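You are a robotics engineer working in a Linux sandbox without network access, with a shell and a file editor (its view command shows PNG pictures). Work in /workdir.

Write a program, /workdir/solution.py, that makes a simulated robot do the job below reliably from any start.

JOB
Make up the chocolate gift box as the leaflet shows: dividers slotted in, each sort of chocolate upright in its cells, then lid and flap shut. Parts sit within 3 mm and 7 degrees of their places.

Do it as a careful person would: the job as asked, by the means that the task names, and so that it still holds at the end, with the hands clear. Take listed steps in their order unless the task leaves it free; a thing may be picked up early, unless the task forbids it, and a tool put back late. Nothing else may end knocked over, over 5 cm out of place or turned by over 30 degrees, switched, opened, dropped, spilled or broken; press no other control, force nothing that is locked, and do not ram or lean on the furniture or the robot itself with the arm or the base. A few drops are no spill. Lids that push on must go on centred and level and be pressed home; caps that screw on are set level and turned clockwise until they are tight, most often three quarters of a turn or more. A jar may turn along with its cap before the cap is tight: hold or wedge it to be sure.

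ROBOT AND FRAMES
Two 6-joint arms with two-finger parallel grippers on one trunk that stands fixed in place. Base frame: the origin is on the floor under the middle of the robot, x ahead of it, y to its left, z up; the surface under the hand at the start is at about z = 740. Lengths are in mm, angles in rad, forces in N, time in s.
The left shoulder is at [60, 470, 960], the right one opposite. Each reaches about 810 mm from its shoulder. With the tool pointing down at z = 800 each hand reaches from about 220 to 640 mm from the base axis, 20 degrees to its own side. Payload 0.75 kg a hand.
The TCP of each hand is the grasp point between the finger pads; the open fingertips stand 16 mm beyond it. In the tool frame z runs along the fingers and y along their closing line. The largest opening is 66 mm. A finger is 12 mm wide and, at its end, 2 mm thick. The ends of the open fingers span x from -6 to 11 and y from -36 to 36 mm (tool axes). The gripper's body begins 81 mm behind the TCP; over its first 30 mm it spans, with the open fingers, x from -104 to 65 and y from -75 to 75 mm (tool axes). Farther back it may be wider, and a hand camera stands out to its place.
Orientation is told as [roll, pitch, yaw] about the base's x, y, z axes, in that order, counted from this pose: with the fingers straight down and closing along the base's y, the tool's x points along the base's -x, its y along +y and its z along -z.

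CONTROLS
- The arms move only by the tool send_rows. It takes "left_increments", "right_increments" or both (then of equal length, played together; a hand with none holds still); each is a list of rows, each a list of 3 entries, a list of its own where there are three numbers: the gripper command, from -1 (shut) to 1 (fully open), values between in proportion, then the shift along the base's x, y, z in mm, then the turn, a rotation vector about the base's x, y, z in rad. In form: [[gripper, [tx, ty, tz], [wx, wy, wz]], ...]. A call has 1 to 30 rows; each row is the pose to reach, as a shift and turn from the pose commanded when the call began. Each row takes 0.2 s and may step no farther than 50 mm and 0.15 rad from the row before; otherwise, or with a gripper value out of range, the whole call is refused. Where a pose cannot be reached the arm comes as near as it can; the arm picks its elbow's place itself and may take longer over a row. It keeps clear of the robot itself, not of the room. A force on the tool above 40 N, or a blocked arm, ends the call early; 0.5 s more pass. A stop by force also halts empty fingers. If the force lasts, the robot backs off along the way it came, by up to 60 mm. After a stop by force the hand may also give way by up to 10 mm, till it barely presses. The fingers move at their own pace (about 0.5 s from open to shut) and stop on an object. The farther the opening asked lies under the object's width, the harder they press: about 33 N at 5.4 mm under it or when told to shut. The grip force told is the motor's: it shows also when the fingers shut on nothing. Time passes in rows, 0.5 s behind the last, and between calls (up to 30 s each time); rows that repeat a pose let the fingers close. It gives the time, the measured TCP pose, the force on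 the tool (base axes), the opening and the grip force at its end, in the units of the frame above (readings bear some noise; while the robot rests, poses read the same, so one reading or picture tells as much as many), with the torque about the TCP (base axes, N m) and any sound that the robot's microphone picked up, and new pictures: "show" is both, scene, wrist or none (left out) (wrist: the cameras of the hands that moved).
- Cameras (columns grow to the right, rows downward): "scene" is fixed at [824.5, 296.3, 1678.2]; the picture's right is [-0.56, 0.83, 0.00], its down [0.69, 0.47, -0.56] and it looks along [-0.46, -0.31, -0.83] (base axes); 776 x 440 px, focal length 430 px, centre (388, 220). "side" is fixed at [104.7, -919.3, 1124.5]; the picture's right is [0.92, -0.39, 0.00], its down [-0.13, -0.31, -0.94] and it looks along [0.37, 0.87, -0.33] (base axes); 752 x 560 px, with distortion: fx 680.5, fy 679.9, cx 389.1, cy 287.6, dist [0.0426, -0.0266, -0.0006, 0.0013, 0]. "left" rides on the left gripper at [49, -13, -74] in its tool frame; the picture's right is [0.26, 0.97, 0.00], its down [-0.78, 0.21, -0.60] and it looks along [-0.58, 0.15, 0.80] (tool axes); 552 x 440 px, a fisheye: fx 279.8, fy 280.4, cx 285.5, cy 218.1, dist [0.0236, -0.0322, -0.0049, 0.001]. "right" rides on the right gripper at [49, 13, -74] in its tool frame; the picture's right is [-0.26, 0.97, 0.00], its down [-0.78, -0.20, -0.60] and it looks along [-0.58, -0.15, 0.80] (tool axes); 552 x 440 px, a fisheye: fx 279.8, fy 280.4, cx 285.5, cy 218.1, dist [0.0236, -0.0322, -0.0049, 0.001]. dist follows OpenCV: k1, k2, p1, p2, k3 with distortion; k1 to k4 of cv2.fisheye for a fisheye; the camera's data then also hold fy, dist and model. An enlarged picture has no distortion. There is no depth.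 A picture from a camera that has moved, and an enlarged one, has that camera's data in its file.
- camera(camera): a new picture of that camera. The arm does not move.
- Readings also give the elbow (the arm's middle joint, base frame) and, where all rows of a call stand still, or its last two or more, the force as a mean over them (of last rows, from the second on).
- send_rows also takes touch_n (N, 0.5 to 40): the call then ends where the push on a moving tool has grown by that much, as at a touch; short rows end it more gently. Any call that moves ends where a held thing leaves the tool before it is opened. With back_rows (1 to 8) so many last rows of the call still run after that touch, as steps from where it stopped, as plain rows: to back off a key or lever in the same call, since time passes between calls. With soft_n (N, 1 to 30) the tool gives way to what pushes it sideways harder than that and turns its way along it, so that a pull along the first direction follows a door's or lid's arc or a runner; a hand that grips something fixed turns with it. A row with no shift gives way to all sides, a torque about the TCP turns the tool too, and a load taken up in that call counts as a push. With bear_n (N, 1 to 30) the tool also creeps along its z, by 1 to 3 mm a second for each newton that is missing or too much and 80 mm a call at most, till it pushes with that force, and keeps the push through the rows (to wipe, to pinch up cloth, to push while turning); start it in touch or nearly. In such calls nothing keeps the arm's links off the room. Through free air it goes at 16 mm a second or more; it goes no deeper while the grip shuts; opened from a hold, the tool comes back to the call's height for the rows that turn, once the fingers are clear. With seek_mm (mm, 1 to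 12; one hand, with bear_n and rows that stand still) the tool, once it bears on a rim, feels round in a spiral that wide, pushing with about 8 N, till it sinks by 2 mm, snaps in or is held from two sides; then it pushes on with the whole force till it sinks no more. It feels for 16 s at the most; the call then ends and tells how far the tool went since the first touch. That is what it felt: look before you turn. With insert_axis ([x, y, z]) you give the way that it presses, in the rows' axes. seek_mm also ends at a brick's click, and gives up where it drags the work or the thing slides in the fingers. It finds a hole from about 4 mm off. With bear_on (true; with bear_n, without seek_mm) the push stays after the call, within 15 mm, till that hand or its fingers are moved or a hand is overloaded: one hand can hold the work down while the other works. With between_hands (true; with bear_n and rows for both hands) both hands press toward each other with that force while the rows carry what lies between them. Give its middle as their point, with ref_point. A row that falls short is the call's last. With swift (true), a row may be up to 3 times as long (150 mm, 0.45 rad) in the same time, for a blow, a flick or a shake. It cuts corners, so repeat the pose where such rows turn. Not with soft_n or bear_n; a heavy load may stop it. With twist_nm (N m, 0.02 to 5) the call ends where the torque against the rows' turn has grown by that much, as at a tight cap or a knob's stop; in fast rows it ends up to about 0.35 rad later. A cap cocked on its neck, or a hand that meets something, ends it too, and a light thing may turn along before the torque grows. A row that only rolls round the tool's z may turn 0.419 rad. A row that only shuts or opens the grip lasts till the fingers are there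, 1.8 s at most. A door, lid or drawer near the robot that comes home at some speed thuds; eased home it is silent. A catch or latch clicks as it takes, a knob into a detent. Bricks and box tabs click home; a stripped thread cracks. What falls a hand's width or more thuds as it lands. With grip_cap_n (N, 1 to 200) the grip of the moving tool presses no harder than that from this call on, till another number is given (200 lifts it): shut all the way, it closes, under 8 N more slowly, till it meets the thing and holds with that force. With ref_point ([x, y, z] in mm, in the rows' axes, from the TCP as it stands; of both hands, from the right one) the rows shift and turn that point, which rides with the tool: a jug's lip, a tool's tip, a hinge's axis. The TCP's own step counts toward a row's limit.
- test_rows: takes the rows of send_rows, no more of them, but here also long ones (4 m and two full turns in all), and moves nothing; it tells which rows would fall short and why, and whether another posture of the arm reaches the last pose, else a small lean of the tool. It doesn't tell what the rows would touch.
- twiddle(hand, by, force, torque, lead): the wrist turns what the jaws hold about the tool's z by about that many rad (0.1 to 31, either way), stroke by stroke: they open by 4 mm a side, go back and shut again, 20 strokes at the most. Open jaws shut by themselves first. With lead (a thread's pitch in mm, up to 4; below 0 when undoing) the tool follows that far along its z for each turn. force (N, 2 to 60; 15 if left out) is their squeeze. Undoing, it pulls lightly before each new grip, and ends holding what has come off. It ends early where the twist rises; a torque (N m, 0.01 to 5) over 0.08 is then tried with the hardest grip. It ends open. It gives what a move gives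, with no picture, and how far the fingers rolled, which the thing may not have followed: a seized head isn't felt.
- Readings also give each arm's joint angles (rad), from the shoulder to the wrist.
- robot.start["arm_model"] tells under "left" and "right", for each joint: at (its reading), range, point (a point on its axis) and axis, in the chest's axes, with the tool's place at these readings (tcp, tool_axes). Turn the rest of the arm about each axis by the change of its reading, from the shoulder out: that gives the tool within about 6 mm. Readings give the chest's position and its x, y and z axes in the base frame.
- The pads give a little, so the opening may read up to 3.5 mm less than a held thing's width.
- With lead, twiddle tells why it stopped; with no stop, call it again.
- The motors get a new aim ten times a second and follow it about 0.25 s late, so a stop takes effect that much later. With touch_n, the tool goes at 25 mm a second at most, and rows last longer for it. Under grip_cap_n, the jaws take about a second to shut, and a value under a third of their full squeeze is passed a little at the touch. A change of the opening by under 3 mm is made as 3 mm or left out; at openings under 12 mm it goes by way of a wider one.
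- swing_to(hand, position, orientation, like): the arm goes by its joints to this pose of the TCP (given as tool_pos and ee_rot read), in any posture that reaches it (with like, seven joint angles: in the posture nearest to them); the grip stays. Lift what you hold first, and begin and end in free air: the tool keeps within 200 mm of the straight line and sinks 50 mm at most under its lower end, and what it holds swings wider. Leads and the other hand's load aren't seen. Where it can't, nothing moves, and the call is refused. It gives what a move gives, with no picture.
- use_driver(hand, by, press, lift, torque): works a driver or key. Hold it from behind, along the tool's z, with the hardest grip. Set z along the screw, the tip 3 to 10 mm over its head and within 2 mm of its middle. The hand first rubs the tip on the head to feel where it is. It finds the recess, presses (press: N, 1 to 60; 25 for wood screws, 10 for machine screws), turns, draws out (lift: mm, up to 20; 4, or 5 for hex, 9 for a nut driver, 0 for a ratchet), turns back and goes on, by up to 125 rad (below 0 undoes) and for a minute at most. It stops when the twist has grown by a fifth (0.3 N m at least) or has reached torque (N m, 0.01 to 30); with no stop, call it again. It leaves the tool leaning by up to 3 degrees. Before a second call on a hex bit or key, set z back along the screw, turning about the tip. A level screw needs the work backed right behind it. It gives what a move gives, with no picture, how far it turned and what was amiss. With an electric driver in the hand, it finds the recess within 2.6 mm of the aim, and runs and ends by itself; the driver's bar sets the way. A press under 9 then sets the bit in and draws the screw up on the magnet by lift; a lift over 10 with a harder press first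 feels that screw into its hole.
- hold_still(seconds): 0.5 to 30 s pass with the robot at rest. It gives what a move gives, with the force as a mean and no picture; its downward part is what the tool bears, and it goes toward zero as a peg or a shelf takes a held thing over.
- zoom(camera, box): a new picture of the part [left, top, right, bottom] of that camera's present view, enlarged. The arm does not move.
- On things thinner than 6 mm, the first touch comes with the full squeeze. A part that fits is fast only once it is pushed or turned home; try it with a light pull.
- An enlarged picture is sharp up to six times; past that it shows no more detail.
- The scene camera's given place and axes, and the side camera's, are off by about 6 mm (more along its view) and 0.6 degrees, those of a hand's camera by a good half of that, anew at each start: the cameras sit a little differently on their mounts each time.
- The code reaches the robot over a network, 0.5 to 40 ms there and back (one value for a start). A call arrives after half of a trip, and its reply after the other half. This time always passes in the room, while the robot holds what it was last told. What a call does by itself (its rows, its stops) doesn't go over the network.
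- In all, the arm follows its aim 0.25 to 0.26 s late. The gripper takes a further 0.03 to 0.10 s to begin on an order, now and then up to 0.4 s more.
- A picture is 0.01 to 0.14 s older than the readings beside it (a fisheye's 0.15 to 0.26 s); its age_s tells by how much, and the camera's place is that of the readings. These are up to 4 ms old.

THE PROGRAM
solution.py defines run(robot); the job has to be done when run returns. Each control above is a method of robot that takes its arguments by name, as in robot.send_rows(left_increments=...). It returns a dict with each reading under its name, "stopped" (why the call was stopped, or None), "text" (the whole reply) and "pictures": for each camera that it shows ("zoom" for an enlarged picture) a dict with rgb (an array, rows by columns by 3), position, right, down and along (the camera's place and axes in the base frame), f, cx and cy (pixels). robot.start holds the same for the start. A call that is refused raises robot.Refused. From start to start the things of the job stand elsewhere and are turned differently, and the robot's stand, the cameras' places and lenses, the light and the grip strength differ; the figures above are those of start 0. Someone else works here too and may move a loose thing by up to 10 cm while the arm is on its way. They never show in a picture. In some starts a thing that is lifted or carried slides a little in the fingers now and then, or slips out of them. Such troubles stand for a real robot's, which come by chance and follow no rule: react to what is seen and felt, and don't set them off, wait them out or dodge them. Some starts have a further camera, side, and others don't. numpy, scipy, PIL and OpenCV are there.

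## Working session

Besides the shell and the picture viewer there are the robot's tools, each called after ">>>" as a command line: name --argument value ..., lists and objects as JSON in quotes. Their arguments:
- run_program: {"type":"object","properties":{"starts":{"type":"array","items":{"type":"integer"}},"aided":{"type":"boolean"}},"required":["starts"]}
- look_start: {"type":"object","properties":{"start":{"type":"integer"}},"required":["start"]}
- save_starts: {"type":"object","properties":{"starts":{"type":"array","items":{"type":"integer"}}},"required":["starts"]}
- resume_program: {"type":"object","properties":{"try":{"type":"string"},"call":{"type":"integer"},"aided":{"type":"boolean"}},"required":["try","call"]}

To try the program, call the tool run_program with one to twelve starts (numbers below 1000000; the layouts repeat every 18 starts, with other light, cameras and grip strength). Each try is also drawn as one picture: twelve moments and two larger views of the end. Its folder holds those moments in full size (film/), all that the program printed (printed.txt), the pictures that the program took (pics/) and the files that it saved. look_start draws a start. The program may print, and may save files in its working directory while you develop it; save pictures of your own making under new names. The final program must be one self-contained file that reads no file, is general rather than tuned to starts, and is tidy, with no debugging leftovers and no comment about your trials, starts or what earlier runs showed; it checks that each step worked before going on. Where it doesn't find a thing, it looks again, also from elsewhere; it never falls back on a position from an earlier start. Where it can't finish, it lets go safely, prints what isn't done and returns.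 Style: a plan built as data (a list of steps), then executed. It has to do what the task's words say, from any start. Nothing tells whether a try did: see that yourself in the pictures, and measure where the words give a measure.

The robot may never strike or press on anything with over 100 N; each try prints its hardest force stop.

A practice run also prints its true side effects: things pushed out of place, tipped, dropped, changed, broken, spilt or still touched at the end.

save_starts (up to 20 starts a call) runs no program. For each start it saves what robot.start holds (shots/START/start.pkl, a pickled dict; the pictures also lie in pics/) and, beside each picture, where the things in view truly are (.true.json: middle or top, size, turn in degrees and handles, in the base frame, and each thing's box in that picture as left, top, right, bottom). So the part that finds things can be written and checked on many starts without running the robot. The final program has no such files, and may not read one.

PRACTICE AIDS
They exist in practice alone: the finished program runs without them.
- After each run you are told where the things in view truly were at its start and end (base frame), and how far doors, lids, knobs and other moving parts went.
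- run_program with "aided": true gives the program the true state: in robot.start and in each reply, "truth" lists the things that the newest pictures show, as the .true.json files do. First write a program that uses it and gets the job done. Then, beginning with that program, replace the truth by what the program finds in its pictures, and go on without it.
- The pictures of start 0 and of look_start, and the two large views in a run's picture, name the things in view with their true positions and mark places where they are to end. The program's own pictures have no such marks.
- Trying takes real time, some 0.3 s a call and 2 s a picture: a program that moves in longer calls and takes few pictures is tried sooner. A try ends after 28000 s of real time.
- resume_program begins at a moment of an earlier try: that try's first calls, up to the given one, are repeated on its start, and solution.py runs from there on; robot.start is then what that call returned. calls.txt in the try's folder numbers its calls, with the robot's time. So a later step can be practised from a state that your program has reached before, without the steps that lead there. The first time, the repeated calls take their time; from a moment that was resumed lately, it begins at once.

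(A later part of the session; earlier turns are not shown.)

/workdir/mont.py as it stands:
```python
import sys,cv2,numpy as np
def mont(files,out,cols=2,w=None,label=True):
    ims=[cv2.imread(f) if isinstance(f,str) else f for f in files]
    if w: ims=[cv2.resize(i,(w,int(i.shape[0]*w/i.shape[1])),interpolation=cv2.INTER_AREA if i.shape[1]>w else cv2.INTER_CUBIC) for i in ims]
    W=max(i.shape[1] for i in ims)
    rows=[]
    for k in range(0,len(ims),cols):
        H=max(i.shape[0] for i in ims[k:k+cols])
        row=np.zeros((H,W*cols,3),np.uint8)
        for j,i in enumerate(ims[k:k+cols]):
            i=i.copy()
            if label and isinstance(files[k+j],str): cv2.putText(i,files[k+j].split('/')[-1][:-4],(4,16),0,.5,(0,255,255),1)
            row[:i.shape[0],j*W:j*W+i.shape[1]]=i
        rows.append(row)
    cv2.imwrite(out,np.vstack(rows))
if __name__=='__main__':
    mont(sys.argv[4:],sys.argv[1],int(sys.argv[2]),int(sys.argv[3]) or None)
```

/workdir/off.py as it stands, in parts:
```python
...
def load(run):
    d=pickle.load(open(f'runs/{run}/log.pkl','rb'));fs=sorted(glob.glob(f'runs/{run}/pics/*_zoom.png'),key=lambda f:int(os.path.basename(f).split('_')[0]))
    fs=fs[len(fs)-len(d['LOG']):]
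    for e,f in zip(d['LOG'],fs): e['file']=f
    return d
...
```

```bash
cd /workdir; ls runs | tail -2; grep -n -A14 ' pinch 1[03]\.\| pinch 6\.' runs/045_start61/dbg.txt | grep 'pinch\|settle\|grip\|hold\|!!' | sed 's/array//g;s/np.float64//g;s/\(\.[0-9]\)[0-9]*/\1/g;s/  */ /g' | cut -c1-130; python3 - <<'E'
exec(open('off.py').read())
d=load('045_start61');L=d['LOG']
k=[e['n'] for e in L if 'pick_stray' in e['stack']][9:21]
print([(n,L[n]['stack'][1:3]) for n in k])
os.system('python3 mont.py v/a.png 4 420 '+' '.join(L[n]['file'] for n in k))
E
```

```text
044_start61
045_start61
44: pinch 10.9 left [0. 0. 7.] [-0.1 -0.4 -0.9] 0.0 31
45- settle left 4 [0.2 0.8 4.3] call 570
46- settle left 4 [0.7 0. 6. ] call 574
47- grip left 0.0 25.3 3.6 [273.7 15.8 784.6] call 575
48-!! Trouble('the left arm stopped: stopped in row 4 (left hand): the held thing left the tool; the commanded pose is now the mea
63: pinch 10.3 right [0. 0. 7.] [ 0.1 0.4 -0.9] 0.0 31
64- settle right 1 [0.6 0.9 5.1] call 623
65- settle right 4 [0.2 0.3 4.4] call 627
66- grip right 0.0 0.0 13.2 [379.4 -61.5 790. ] call 628
67- settle right 6 [ 4.7 2.3 13.3] call 634
68- grip right 30.5 29.8 0.1 [379.5 -56.7 789.2] call 635
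69- settle right 3 [ 7.2 4.9 20.3] call 638
70- grip right 0.0 5.4 6.2 [374.7 -62.3 770.9] call 639
71-!! Trouble('the chocolate is not in the hand') ['pack_chocolate', 'pick_stray', 'lift_chocolate', 'see_held_chocolate'] call 64
72- grip right 5.6 6.1 0.3 [366.6 -77.9 777.9] call 642
87: pinch 6.7 left [0. 0. 7.] [ 0. 0. -1.] 0.0 39
88- settle left 4 [0.5 0.2 3.5] call 699
89- settle left 1 [1. 0.4 4.8] call 700
90- grip left 0.0 0.0 0.0 [304.6 -16.6 791.8] call 702
91- settle left 6 [2.6 4.7 9. ] call 708
92- grip left 30.5 29.2 0.2 [299.7 -22.8 787.6] call 709
93- settle left 3 [ 5.3 8.6 19.5] call 712
94- grip left 0.0 0.0 12.8 [307.8 -17.5 787.5] call 713
95-!! Trouble('the chocolate is not in the hand') ['pack_chocolate', 'pick_stray', 'lift_chocolate', 'see_held_chocolate'] call 71
124: pinch 13.0 right [0. 0. 9.] [ 0. 0. -1.] 1.0 31
125- settle right 4 [0.6 0.5 0.9] call 802
126- settle right 2 [0.9 0.1 0.4] call 804
127- grip right 0.0 24.0 3.7 [ 399.4 -100.7 785.6] call 805
128- settle right 6 [1.6 2.3 9.7] call 811
129- grip right 30.5 29.8 0.0 [398.2 -94.6 786.1] call 812
130- settle right 3 [ 4.2 4.9 17.8] call 815
131- grip right 0.0 24.8 6.8 [399.1 -92.8 785. ] call 816
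132-!! Trouble('the chocolate is not in the hand') ['pack_chocolate', 'pick_stray', 'lift_chocolate', 'see_held_chocolate'] call 8
[(26, ['look_at_box', 'see_stray']), (27, ['look_at_box', 'pick_stray']), (44, ['look_at_box', 'see_stray']), (45, ['look_at_box', 'pick_stray']), (46, ['lift_chocolate', 'pick_stray']), (65, ['look_at_box', 'see_stray']), (66, ['look_at_box', 'pick_stray']), (67, ['lift_chocolate', 'pick_stray']), (84, ['look_at_box', 'see_stray']), (101, ['look_at_box', 'see_stray']), (102, ['look_at_box', 'pick_stray']), (103, ['lift_chocolate', 'pick_stray'])]
```

View /workdir/v/a.png

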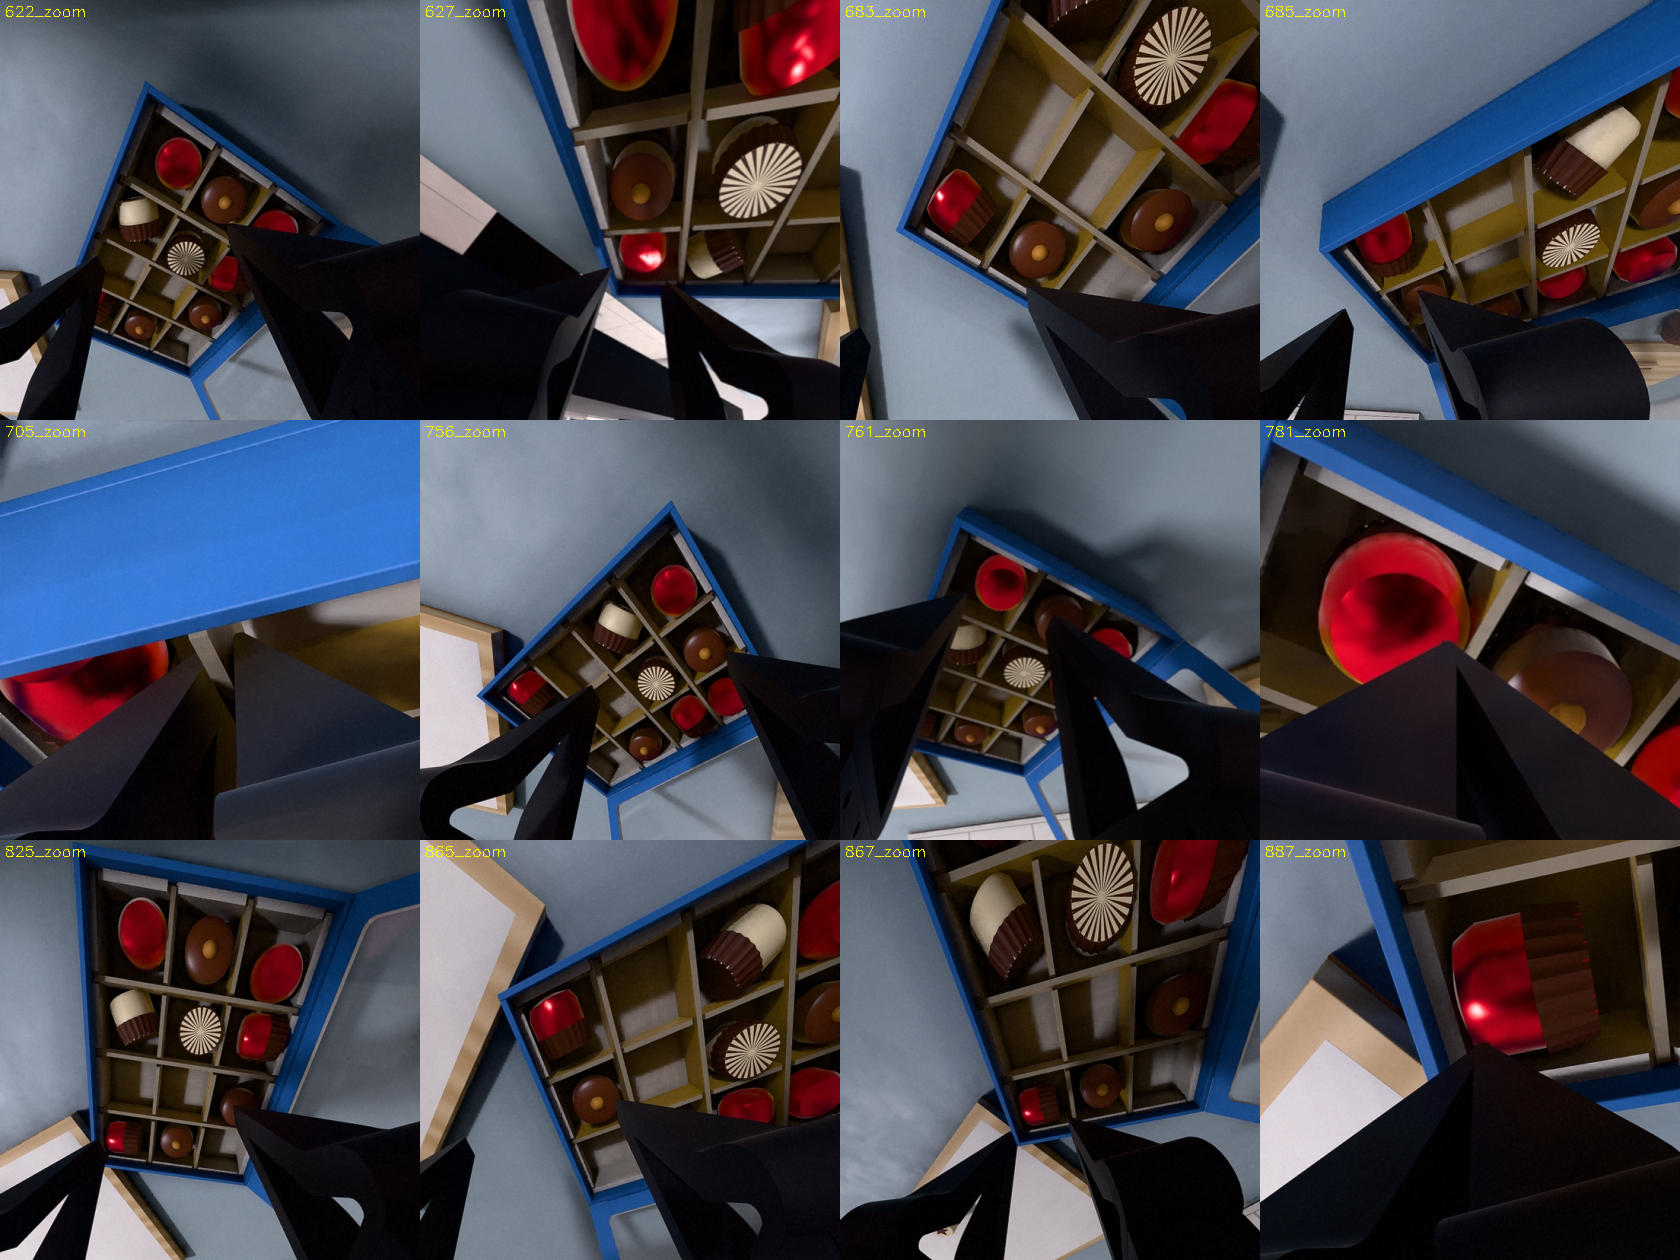

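```bash
cd /workdir && wc -l src/*.py && cat fin.sh && cat r.py && cat src/n_stock.py
```

```text
    96 src/a_base.py
   175 src/b_arm.py
   167 src/c_view.py
   157 src/d_solids.py
   232 src/e_choc.py
   126 src/f_hand.py
   109 src/g_bench.py
   258 src/h_worker.py
   129 src/i_survey.py
   112 src/j_box.py
   164 src/k_div.py
   388 src/l_pack.py
   119 src/m_lid.py
   182 src/n_stock.py
    47 src/z_run.py
  2461 total
#!/bin/bash
# final build: no dbg lines
cd /workdir; cat src/[a-z]_*.py | grep -v '^ *dbg(' > solution.py; python3 -m py_compile solution.py && wc -l solution.py; grep -n "dbg\|BOXLOG\|truth" solution.py
RESUME=(459,b'eJytV3tcE1cWDhACqF0fIKWKAosugUVEWyjVLndcUJRAQKX6UwTMk4nkZTKB0AVE5RUdK5pR8dFfES2idkVcwbQuXiqoK4ICVo19KFIRBBXRWmuxspNJELFJfmzX80fuzNxzz3znu+d8d5JN37ZuNI2yTIKJ23MFUh5KGC7tuDI1gbtKVRJ5ekAST6YQBEhUYkzEUSg46QQ+Kkkh4MmkSkyh4mGElsDtKU8Cd5DyjS5agkXLJcJsuEQ+sYhgsmxYdBY9j0AdcHs+li4XGBbZCkMITYFx3g63+ZBgs9mR/aRRPywaRnA1Ydn1s4q6kY5uMKE88LvDcTcBzWTPs19UVp5VIabncMBvYL7iF9cX0NsfoZm1h0Y/z3wL84N+BAkDtxOL+EQEQtMt7M6drMPpQjFHTkQMOOEMpYCDCfhEApkJjczVlmXHogtwR74oVcQXKJTkBD6Ch8p4MjHpR90y5BxeCrmEZJtlizuFDUwSC3E7qQojUAbqZKAQHTmUwDFDaUNdzJI2JMlXrHVFwdZJbUGvJT3oV7hGX55WG26RNCFlfxoWaXkkQhYN/fNCki6ZSGwxIz8reO+d8RDusIupsYRXveEZ8nbzG8RLJ/Gi3n8EKsYcG/flOrZFqLSk0FMhS9rgG4Pq8Ieh6gMA9ridjbwe+uXl6bPzZo5teWNQVThDKBKLTQ1iS7YIneUgwBlcGUfBN3QD01oWqr/D+Bm/9YAt9YVhXhd3Dc3mYQZieg4H/IbMF8trLKGjhqLhCYA1fNvW9B+pnX0fNE9geD1z+HYoa2MyEdNzMOA3ZL5GYeH9/xs+kkyJSKk0SoujHOVIMZnEcKPC7ckbI8mUxvNlKi72inTRpRyJgMDpYoEQIwclqVcEywZ3VKIylZjULjNta5dLJe5mjGAqo5WZJqCfIJRi0rkijtLMYoZxceC3kdjoq91yGOF8aqZntxbOq8++r8zZDhrL98+5eSwdTssMBdrde2H+Z9OIf846Do0yrOQkW4n5TcTmIuC9HPRevt50ENsKhLvBtfNSBdCvv3xj/GYEIlNTfp19dSwI1Mc0ncmbD0xASX6sBB1fd1oR6ZMKbjQyb2zfpwGfHPD1aalQgbxr8XecdVzw/GBvSzQ3FpTdnOXtCpKNQR3FHCWWlEYehJYDD9nn34/w9ZEK7CCTC6QiaTLBGoXb8chDiOWCO/DEIuos0eB0hYBjLpnBar3w1OudL37tgftKWoK9s3bBqdoOx2O6nXDXTtJuKZCE5o9P6PfsgtoLFZd8yG6aH+fCOHxpNaDmP8hCGrlfX+sq2glOTW6LCEnHQLiqMW3Jbz3wXYOt3zSsasUZq2QiKWatPNRNo9aGxR8Ccc/8ThbOboFHo6a0LfOzRcp/Tvi07yc1WOZZxmLcfgTO+YU3LK/cYQxrnybiYyh5TvtQaN4lmZFJJOa3d5CReDX9CY9khLFFlPx5QjG8Ui3LTB2vheM8mI87SEYCPoze/V5KMbRfIZ3+RV8PcDo0Ncj1MxVA8+urNs/JQrRI9abSO1uB452Y9T+/pQYbWzmbUl/0QC+X9oKyvOEywuErRGQHagydKDXHzCBgX73+kTO7CVxOnF23sqETbhBeujp3XRvsyM1rxjoiEMGIR/fKex8ARWjl4smT6kHm7coyt4JacMDbwyuGG1gjRf6tL50TCJ+eyGvlTvkRuseonMv33wXTZsh0ojOLaoYF2EEoUqKCdAHJ9uqMBtIafw/Z1riZY6h1+tUItSlh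KZRARDNto3U2eeTnIU7HyGIwk/Gry5H/HKcawfMfVaa2RQViPsEmRxk1jjDcJ3E5YrE58mgD5NEMi1WkEqIrX2ogysHtFaJklMTAo76iUP6wRc9EllH00BTLBd3Xr9x4+noO+P4dzyN58+JgM7bJ4/mehcD+3sVY9/YMWO3UvMVHXgILj96N+iGwkOp2VGE5nntf0KqYSn9YbhPKWfr1DhCZecBXt0QDOscwdlw5ngiKE8a55Y/2A+r5cyOkMNYYL91yvDPyp7n+hUrAq5iuiHPDgW1X5YSDq7LA/IdTJ0alKl7KXKkwDDyYqTaeitnm4zkPqtvrKmZJ5Yzx8iOQ2GzjnhSw7FGNBt1gqRHId2RH/qVtuVd5Kwy+nSS//3437GLsqfslpwJQdfY4FYms7vs4urELXk+MZ4ibWkHVviMNUmYtaDTUa8MopKT387fa2+tgzuEPYk8HbwMlK4KwqEKTlvVvHFbnolssc+CadPZJcGEPWHQ5SxUSdgecX7u6e6t/LyhNdM//273dINFFH+697DGYK2FNJDpLjHtUNMjBTmvJ61PUAQ7XW+GiKZ9W+I7sht8H7I0a+dUJsHdVqF9yYBpStS94io7XBUeeXHvk4tu3QGpV3Iw1F88BpKivbelHrojT5P7Gc1g9vHR+WlO4zXag2t9T6h/dAyVXDvWj5fjwki/WoHutSlVIZhBzZROc6Dbph/66Thj819J/MQvaIH9phvsEzwVIdf2xB6yeB+DJgo3r8qPqYdnRj9aPy62FwrHqxSXKmYhHyHup7c/Y8GFN/Yxbvj/CyJzpC7TFd0HGilvzLnQurhkWyLL/W6LQCusrmwKrqEJu7ThpfKWOjX7JRr+yJETOGhQadEhgOLCVGPknUBXwX7nMCT8=','choc4')


# ------------------------------------------------------------------ chocolates that have fallen into the box

def nearest_cell(point):
    """The cell that is nearest to a point of the box, and the level way from there to its middle."""
    ways = [(place - point) * [1, 1, 0] for _, place in CELLS]
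    cell = int(norm(ways, axis=1).argmin())
    return cell, ways[cell]


def rank_strays(bench, view, box, point, perched):
    """The chocolates that may lie in a cell, or be perched on the dividers, in line of sight with a point."""
    def possible(each):
        cell, way = nearest_cell(carry(inv(box), each.middle))
        return (cell in bench.packed or abs(way).max() > 5) if perched else abs(way).max() < 9

    middle = view.ground(view.spot(point), box[2, 3] + FLOOR + DIVIDER_HIGH * perched + RADIUS)
    view = view.without(bench.covers(box, view.pose[:3, 3], middle))
    rest = view.without([carry(box @ each.pose, each.hull(1.5)) for each in bench.packed.values()])
    guesses = rest_guesses([middle - RADIUS * UP], POSTURES if perched else POSTURES + WEDGED)
    return [(merit, each) for merit, each in rank_chocolates(view, guesses, 11, 1.5, 0.12, not perched)
            if possible(each) and deeply_coloured(rest, each)]


def find_strays(bench, view, box):
    """The chocolates that a view from above shows out of place in the box, the surest first."""
    places = ([(place, False) for cell, (_, place) in enumerate(CELLS) if cell not in bench.packed]
              + [(np.array([x, y, LINER_TOP]), True) for x in range(-70, 71, 20) for y in range(-50, 51, 20)])
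    rivals = [rival for place, perched in places
              for rival in rank_strays(bench, view, box, carry(box, place + RADIUS * UP), perched)]
    strays = []
    while likeliest(rivals):
        strays.append(likeliest(rivals))
        sight = unit(strays[-1].middle - view.pose[:3, 3])
        rivals = [(merit, each) for merit, each in rivals if norm(np.cross(each.middle - strays[-1].middle, sight)) > 17]
    dbg("   strays", *[f"{each.sort}{carry(inv(box), each.middle).round()}{round(np.degrees(np.arccos(each.axis[2])))}" for each in strays])
    return [Chocolate(each.sort, bench.box @ inv(box) @ each.pose) for each in strays]


def see_stray(work, hand, chocolate):
    """Looks straight down on a chocolate in the box, and corrects what is known of it."""
    bench, middle = work.bench, carry(inv(work.bench.box), chocolate.middle)
    work.park(work.other(hand))
    hand.opening = OPEN
    work.travel(hand, work.viewpoint(hand, chocolate.middle, 160, azimuth=yaw_of(bench.box) + np.pi / 2))
    view = work.look_at_box(hand)
    box = work.see_box(view)
    found = likeliest([rival for perched in (False, True) for rival in rank_strays(bench, view, box, carry(box, middle), perched)])
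    if found is None:
        raise Trouble(f"the {chocolate.sort} chocolate isn't where it was")
    chocolate.sort, chocolate.pose = found.sort, bench.box @ inv(box) @ found.pose
    dbg("   stray", found.sort, carry(inv(box), found.middle), found.axis @ box[:3, :3], truth_near(hand, found.middle))


def plan_pinch(work, chocolate):
    """How to pinch a chocolate in the box from above, catching no divider: (hand, grip in the box's frame, opening)."""
    box, options = work.bench.box, []
    middle, axis = carry(inv(box), chocolate.middle), chocolate.axis @ box[:3, :3]
    sides = 24 if abs(axis[2]) > 0.9 else 2 if abs(axis[2]) > 0.4 else 4
    spins = np.arctan2(axis[1], axis[0]) + np.arange(sides) * 2 * np.pi / sides
    for hand, opening, high in product(work.hands, (39, 34, 31, 28), (0, 3, 5, 7, 9)):
        if opening > 30 or high > 6 and abs(axis[2]) < 0.4:
            grips = np.array([grip_pose(middle + high * UP, spin, lean) for spin in spins for lean in (0, -0.2, 0.2, -0.4, 0.4)])
            closing = np.vstack([gripper_balls(width) for width in range(opening, 25, -3)])
            cost = (work.rate(hand, box @ grips, closing, [chocolate, "hand"], least=-0.5, ample=2)
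                    + 3 * np.arccos(-grips[:, 2, 2]) + high ** 2 / 12 + 16 / (opening - 26))
            cost[(opening < 30) & (abs(grips[:, :3, 1] @ axis) > 0.5)] = np.inf
            options.append((cost.min(), hand, grips[cost.argmin()], opening))
    cost, *pinch = min(options, key=lambda option: option[0])
    if not np.isfinite(cost):
        raise Trouble(f"the fingers have no room to pinch the {chocolate.sort} chocolate")
    dbg("   pinch", round(cost, 1), pinch[0].name, pinch[1][:3, 3] + TIP * pinch[1][:3, 2] - middle, pinch[1][:3, 2], abs(pinch[1][:3, 1] @ axis).round(1), pinch[2])
    return pinch


def pick_stray(work, chocolate):
    """Picks a chocolate out of the box. One that is deep in a cell is first drawn to its middle, for a deeper pinch."""
    see_stray(work, work.right, chocolate)
    hand, grip, opening = plan_pinch(work, chocolate)
    pose, middle = inv(work.bench.box) @ chocolate.pose, carry(inv(work.bench.box), chocolate.middle)
    work.park(work.other(hand))
    hand.opening = opening
    work.travel(hand, work.bench.box @ shifted(grip, 34 * UP))
    box = work.see_box(work.look_at_box(hand))
    hand.settle(box @ shifted(grip, 12 * UP), across=0.8, along=2, tries=6)
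    hand.settle(box @ grip, across=1, along=0.8, tries=5)
    hand.grip(0, cap=5, rows=9)
    shallow = carry(grip, TIP * UP)[2] - max(middle[2] + 3, FLOOR + 18)
    if shallow > 1.5:
        way = nearest_cell(middle)[1]
        hand.settle(box @ shifted(grip, way), across=0.6, along=1, tries=6)
        hand.grip(30.5, rows=6)
        grip, pose = shifted(grip, way - shallow * UP), shifted(pose, way)
        hand.settle(box @ grip, across=1, along=0.8, tries=3)
        hand.grip(0, cap=5, rows=9)
    lift_chocolate(work, hand, chocolate, inv(grip) @ pose, 42)
    return hand, (box[2, 3] - TABLE) * UP


# ------------------------------------------------------------------ taking stock

def look_into_box(work, hand, attempt=0):
    """A view from straight above the open box, and the box's pose in it."""
    box, (dx, dy) = work.bench.box, sidestep(attempt) / 2
    work.park(work.other(hand))
    hand.opening = OPEN
    work.travel(hand, work.viewpoint(hand, carry(box, [dx, dy + 10, 20]), 215, 0.12, yaw_of(box) + np.pi / 2 + dy / 50))
    view = work.look_at_box(hand)
    return view, work.see_box(view, 10)


def review_cells(work, view, box):
    """Notes anew which cells are filled as they should be; returns the chocolates in the box that are out of place."""
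    for cell in range(len(CELLS)):
        note_cell(work.bench, cell, see_in_cell(work, view, box, cell))
    return find_strays(work.bench, view, box)


def inspect_box(work):
    """Checks every chocolate once more, and sets right what is amiss."""
    bench, hand = work.bench, work.right
    pack_chocolate(work, len(CELLS))
    view, box = look_into_box(work, hand)
    for cell, offset in enumerate([see_in_cell(work, view, box, cell) for cell in range(len(CELLS))]):
        if offset is None or norm(offset) > OFF_CENTRE + 0.2:
            work.park(work.other(hand))
            work.travel(hand, work.viewpoint(hand, carry(bench.box, CELLS[cell][1]), 150, azimuth=yaw_of(bench.box) + np.pi / 2))
            settle_cell(work, hand, cell)


def put_down(work, hand):
    """Lowers what the hand holds on to the table, as it hangs, and lets go."""
    if hand.held != "box":
        lowest = (carry(hand.pose, hand.balls()[:, :3])[:, 2] - hand.balls()[:, 3]).min()
        load = carry(hand.pose @ hand.hold, hand.held_balls[:, :3].mean(0))
        goal = shifted(hand.pose, free_spots(work, hand)[0] - [*load[:2], lowest])
        work.travel(hand, shifted(goal, 25 * UP))
    else:
        work.bench.box = levelled(hand.pose @ hand.hold)
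        goal = work.bench.box @ inv(hand.hold)
    hand.settle(goal, across=4, along=2, angle=0.06, tries=2)
    work.let_go(hand, hand.width + 14, 42)


def free_hands(work, keep_divider):
    """Gets both hands clear of the things; a divider may stay in the hand, as it can't stand on its own."""
    for hand in work.hands:
        if hand.held is not None and hand.width < (18 if isinstance(hand.held, Chocolate) else 0.6):
            hand.take(None)
        if hand.held == "box":
            put_down(work, hand)
        if hand.held is None and hand.stalled:
            release_in_cell(work, hand)
        if clearance(work.bench.obstacles(), hand.pose[None], hand.balls())[0] < 10:
            hand.move(hand.pose_at(work.raised(hand, hand.pose, hand.pose[2, 3] + 36)), step=8, learn=False)
    for hand in sorted(work.hands, key=lambda hand: -hand.pose[2, 3]):
        if hand.held is not None and not (keep_divider and isinstance(hand.held, Divider)):
            put_down(work, hand)
        work.park(hand)


def take_stock(work, attempt):
    """After trouble, finds out anew where everything is."""
    bench = work.bench
    free_hands(work, keep_divider=True)
    if not bench.boards:
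        return
    if len(bench.packed) == len(CELLS) and bench.lid < LID_OPEN:
        return see_lid(work, work.right)
    stood = bench.box
    try:
        view, box = look_into_box(work, work.right, attempt - 1)
    except Trouble:
        work.find_box()
        view, box = look_into_box(work, work.right)
    if work.left.held is None:
        strays = review_cells(work, view, box) if len(bench.seated) == len(SLOTS) else []
        survey(work, attempt)
        bench.chocolates = (strays + bench.chocolates)[:len(CELLS) - len(bench.packed)]
    if norm((bench.box - stood)[:2, 3]) > 30 and not bench.filled:
        draw_box_near(work)
```

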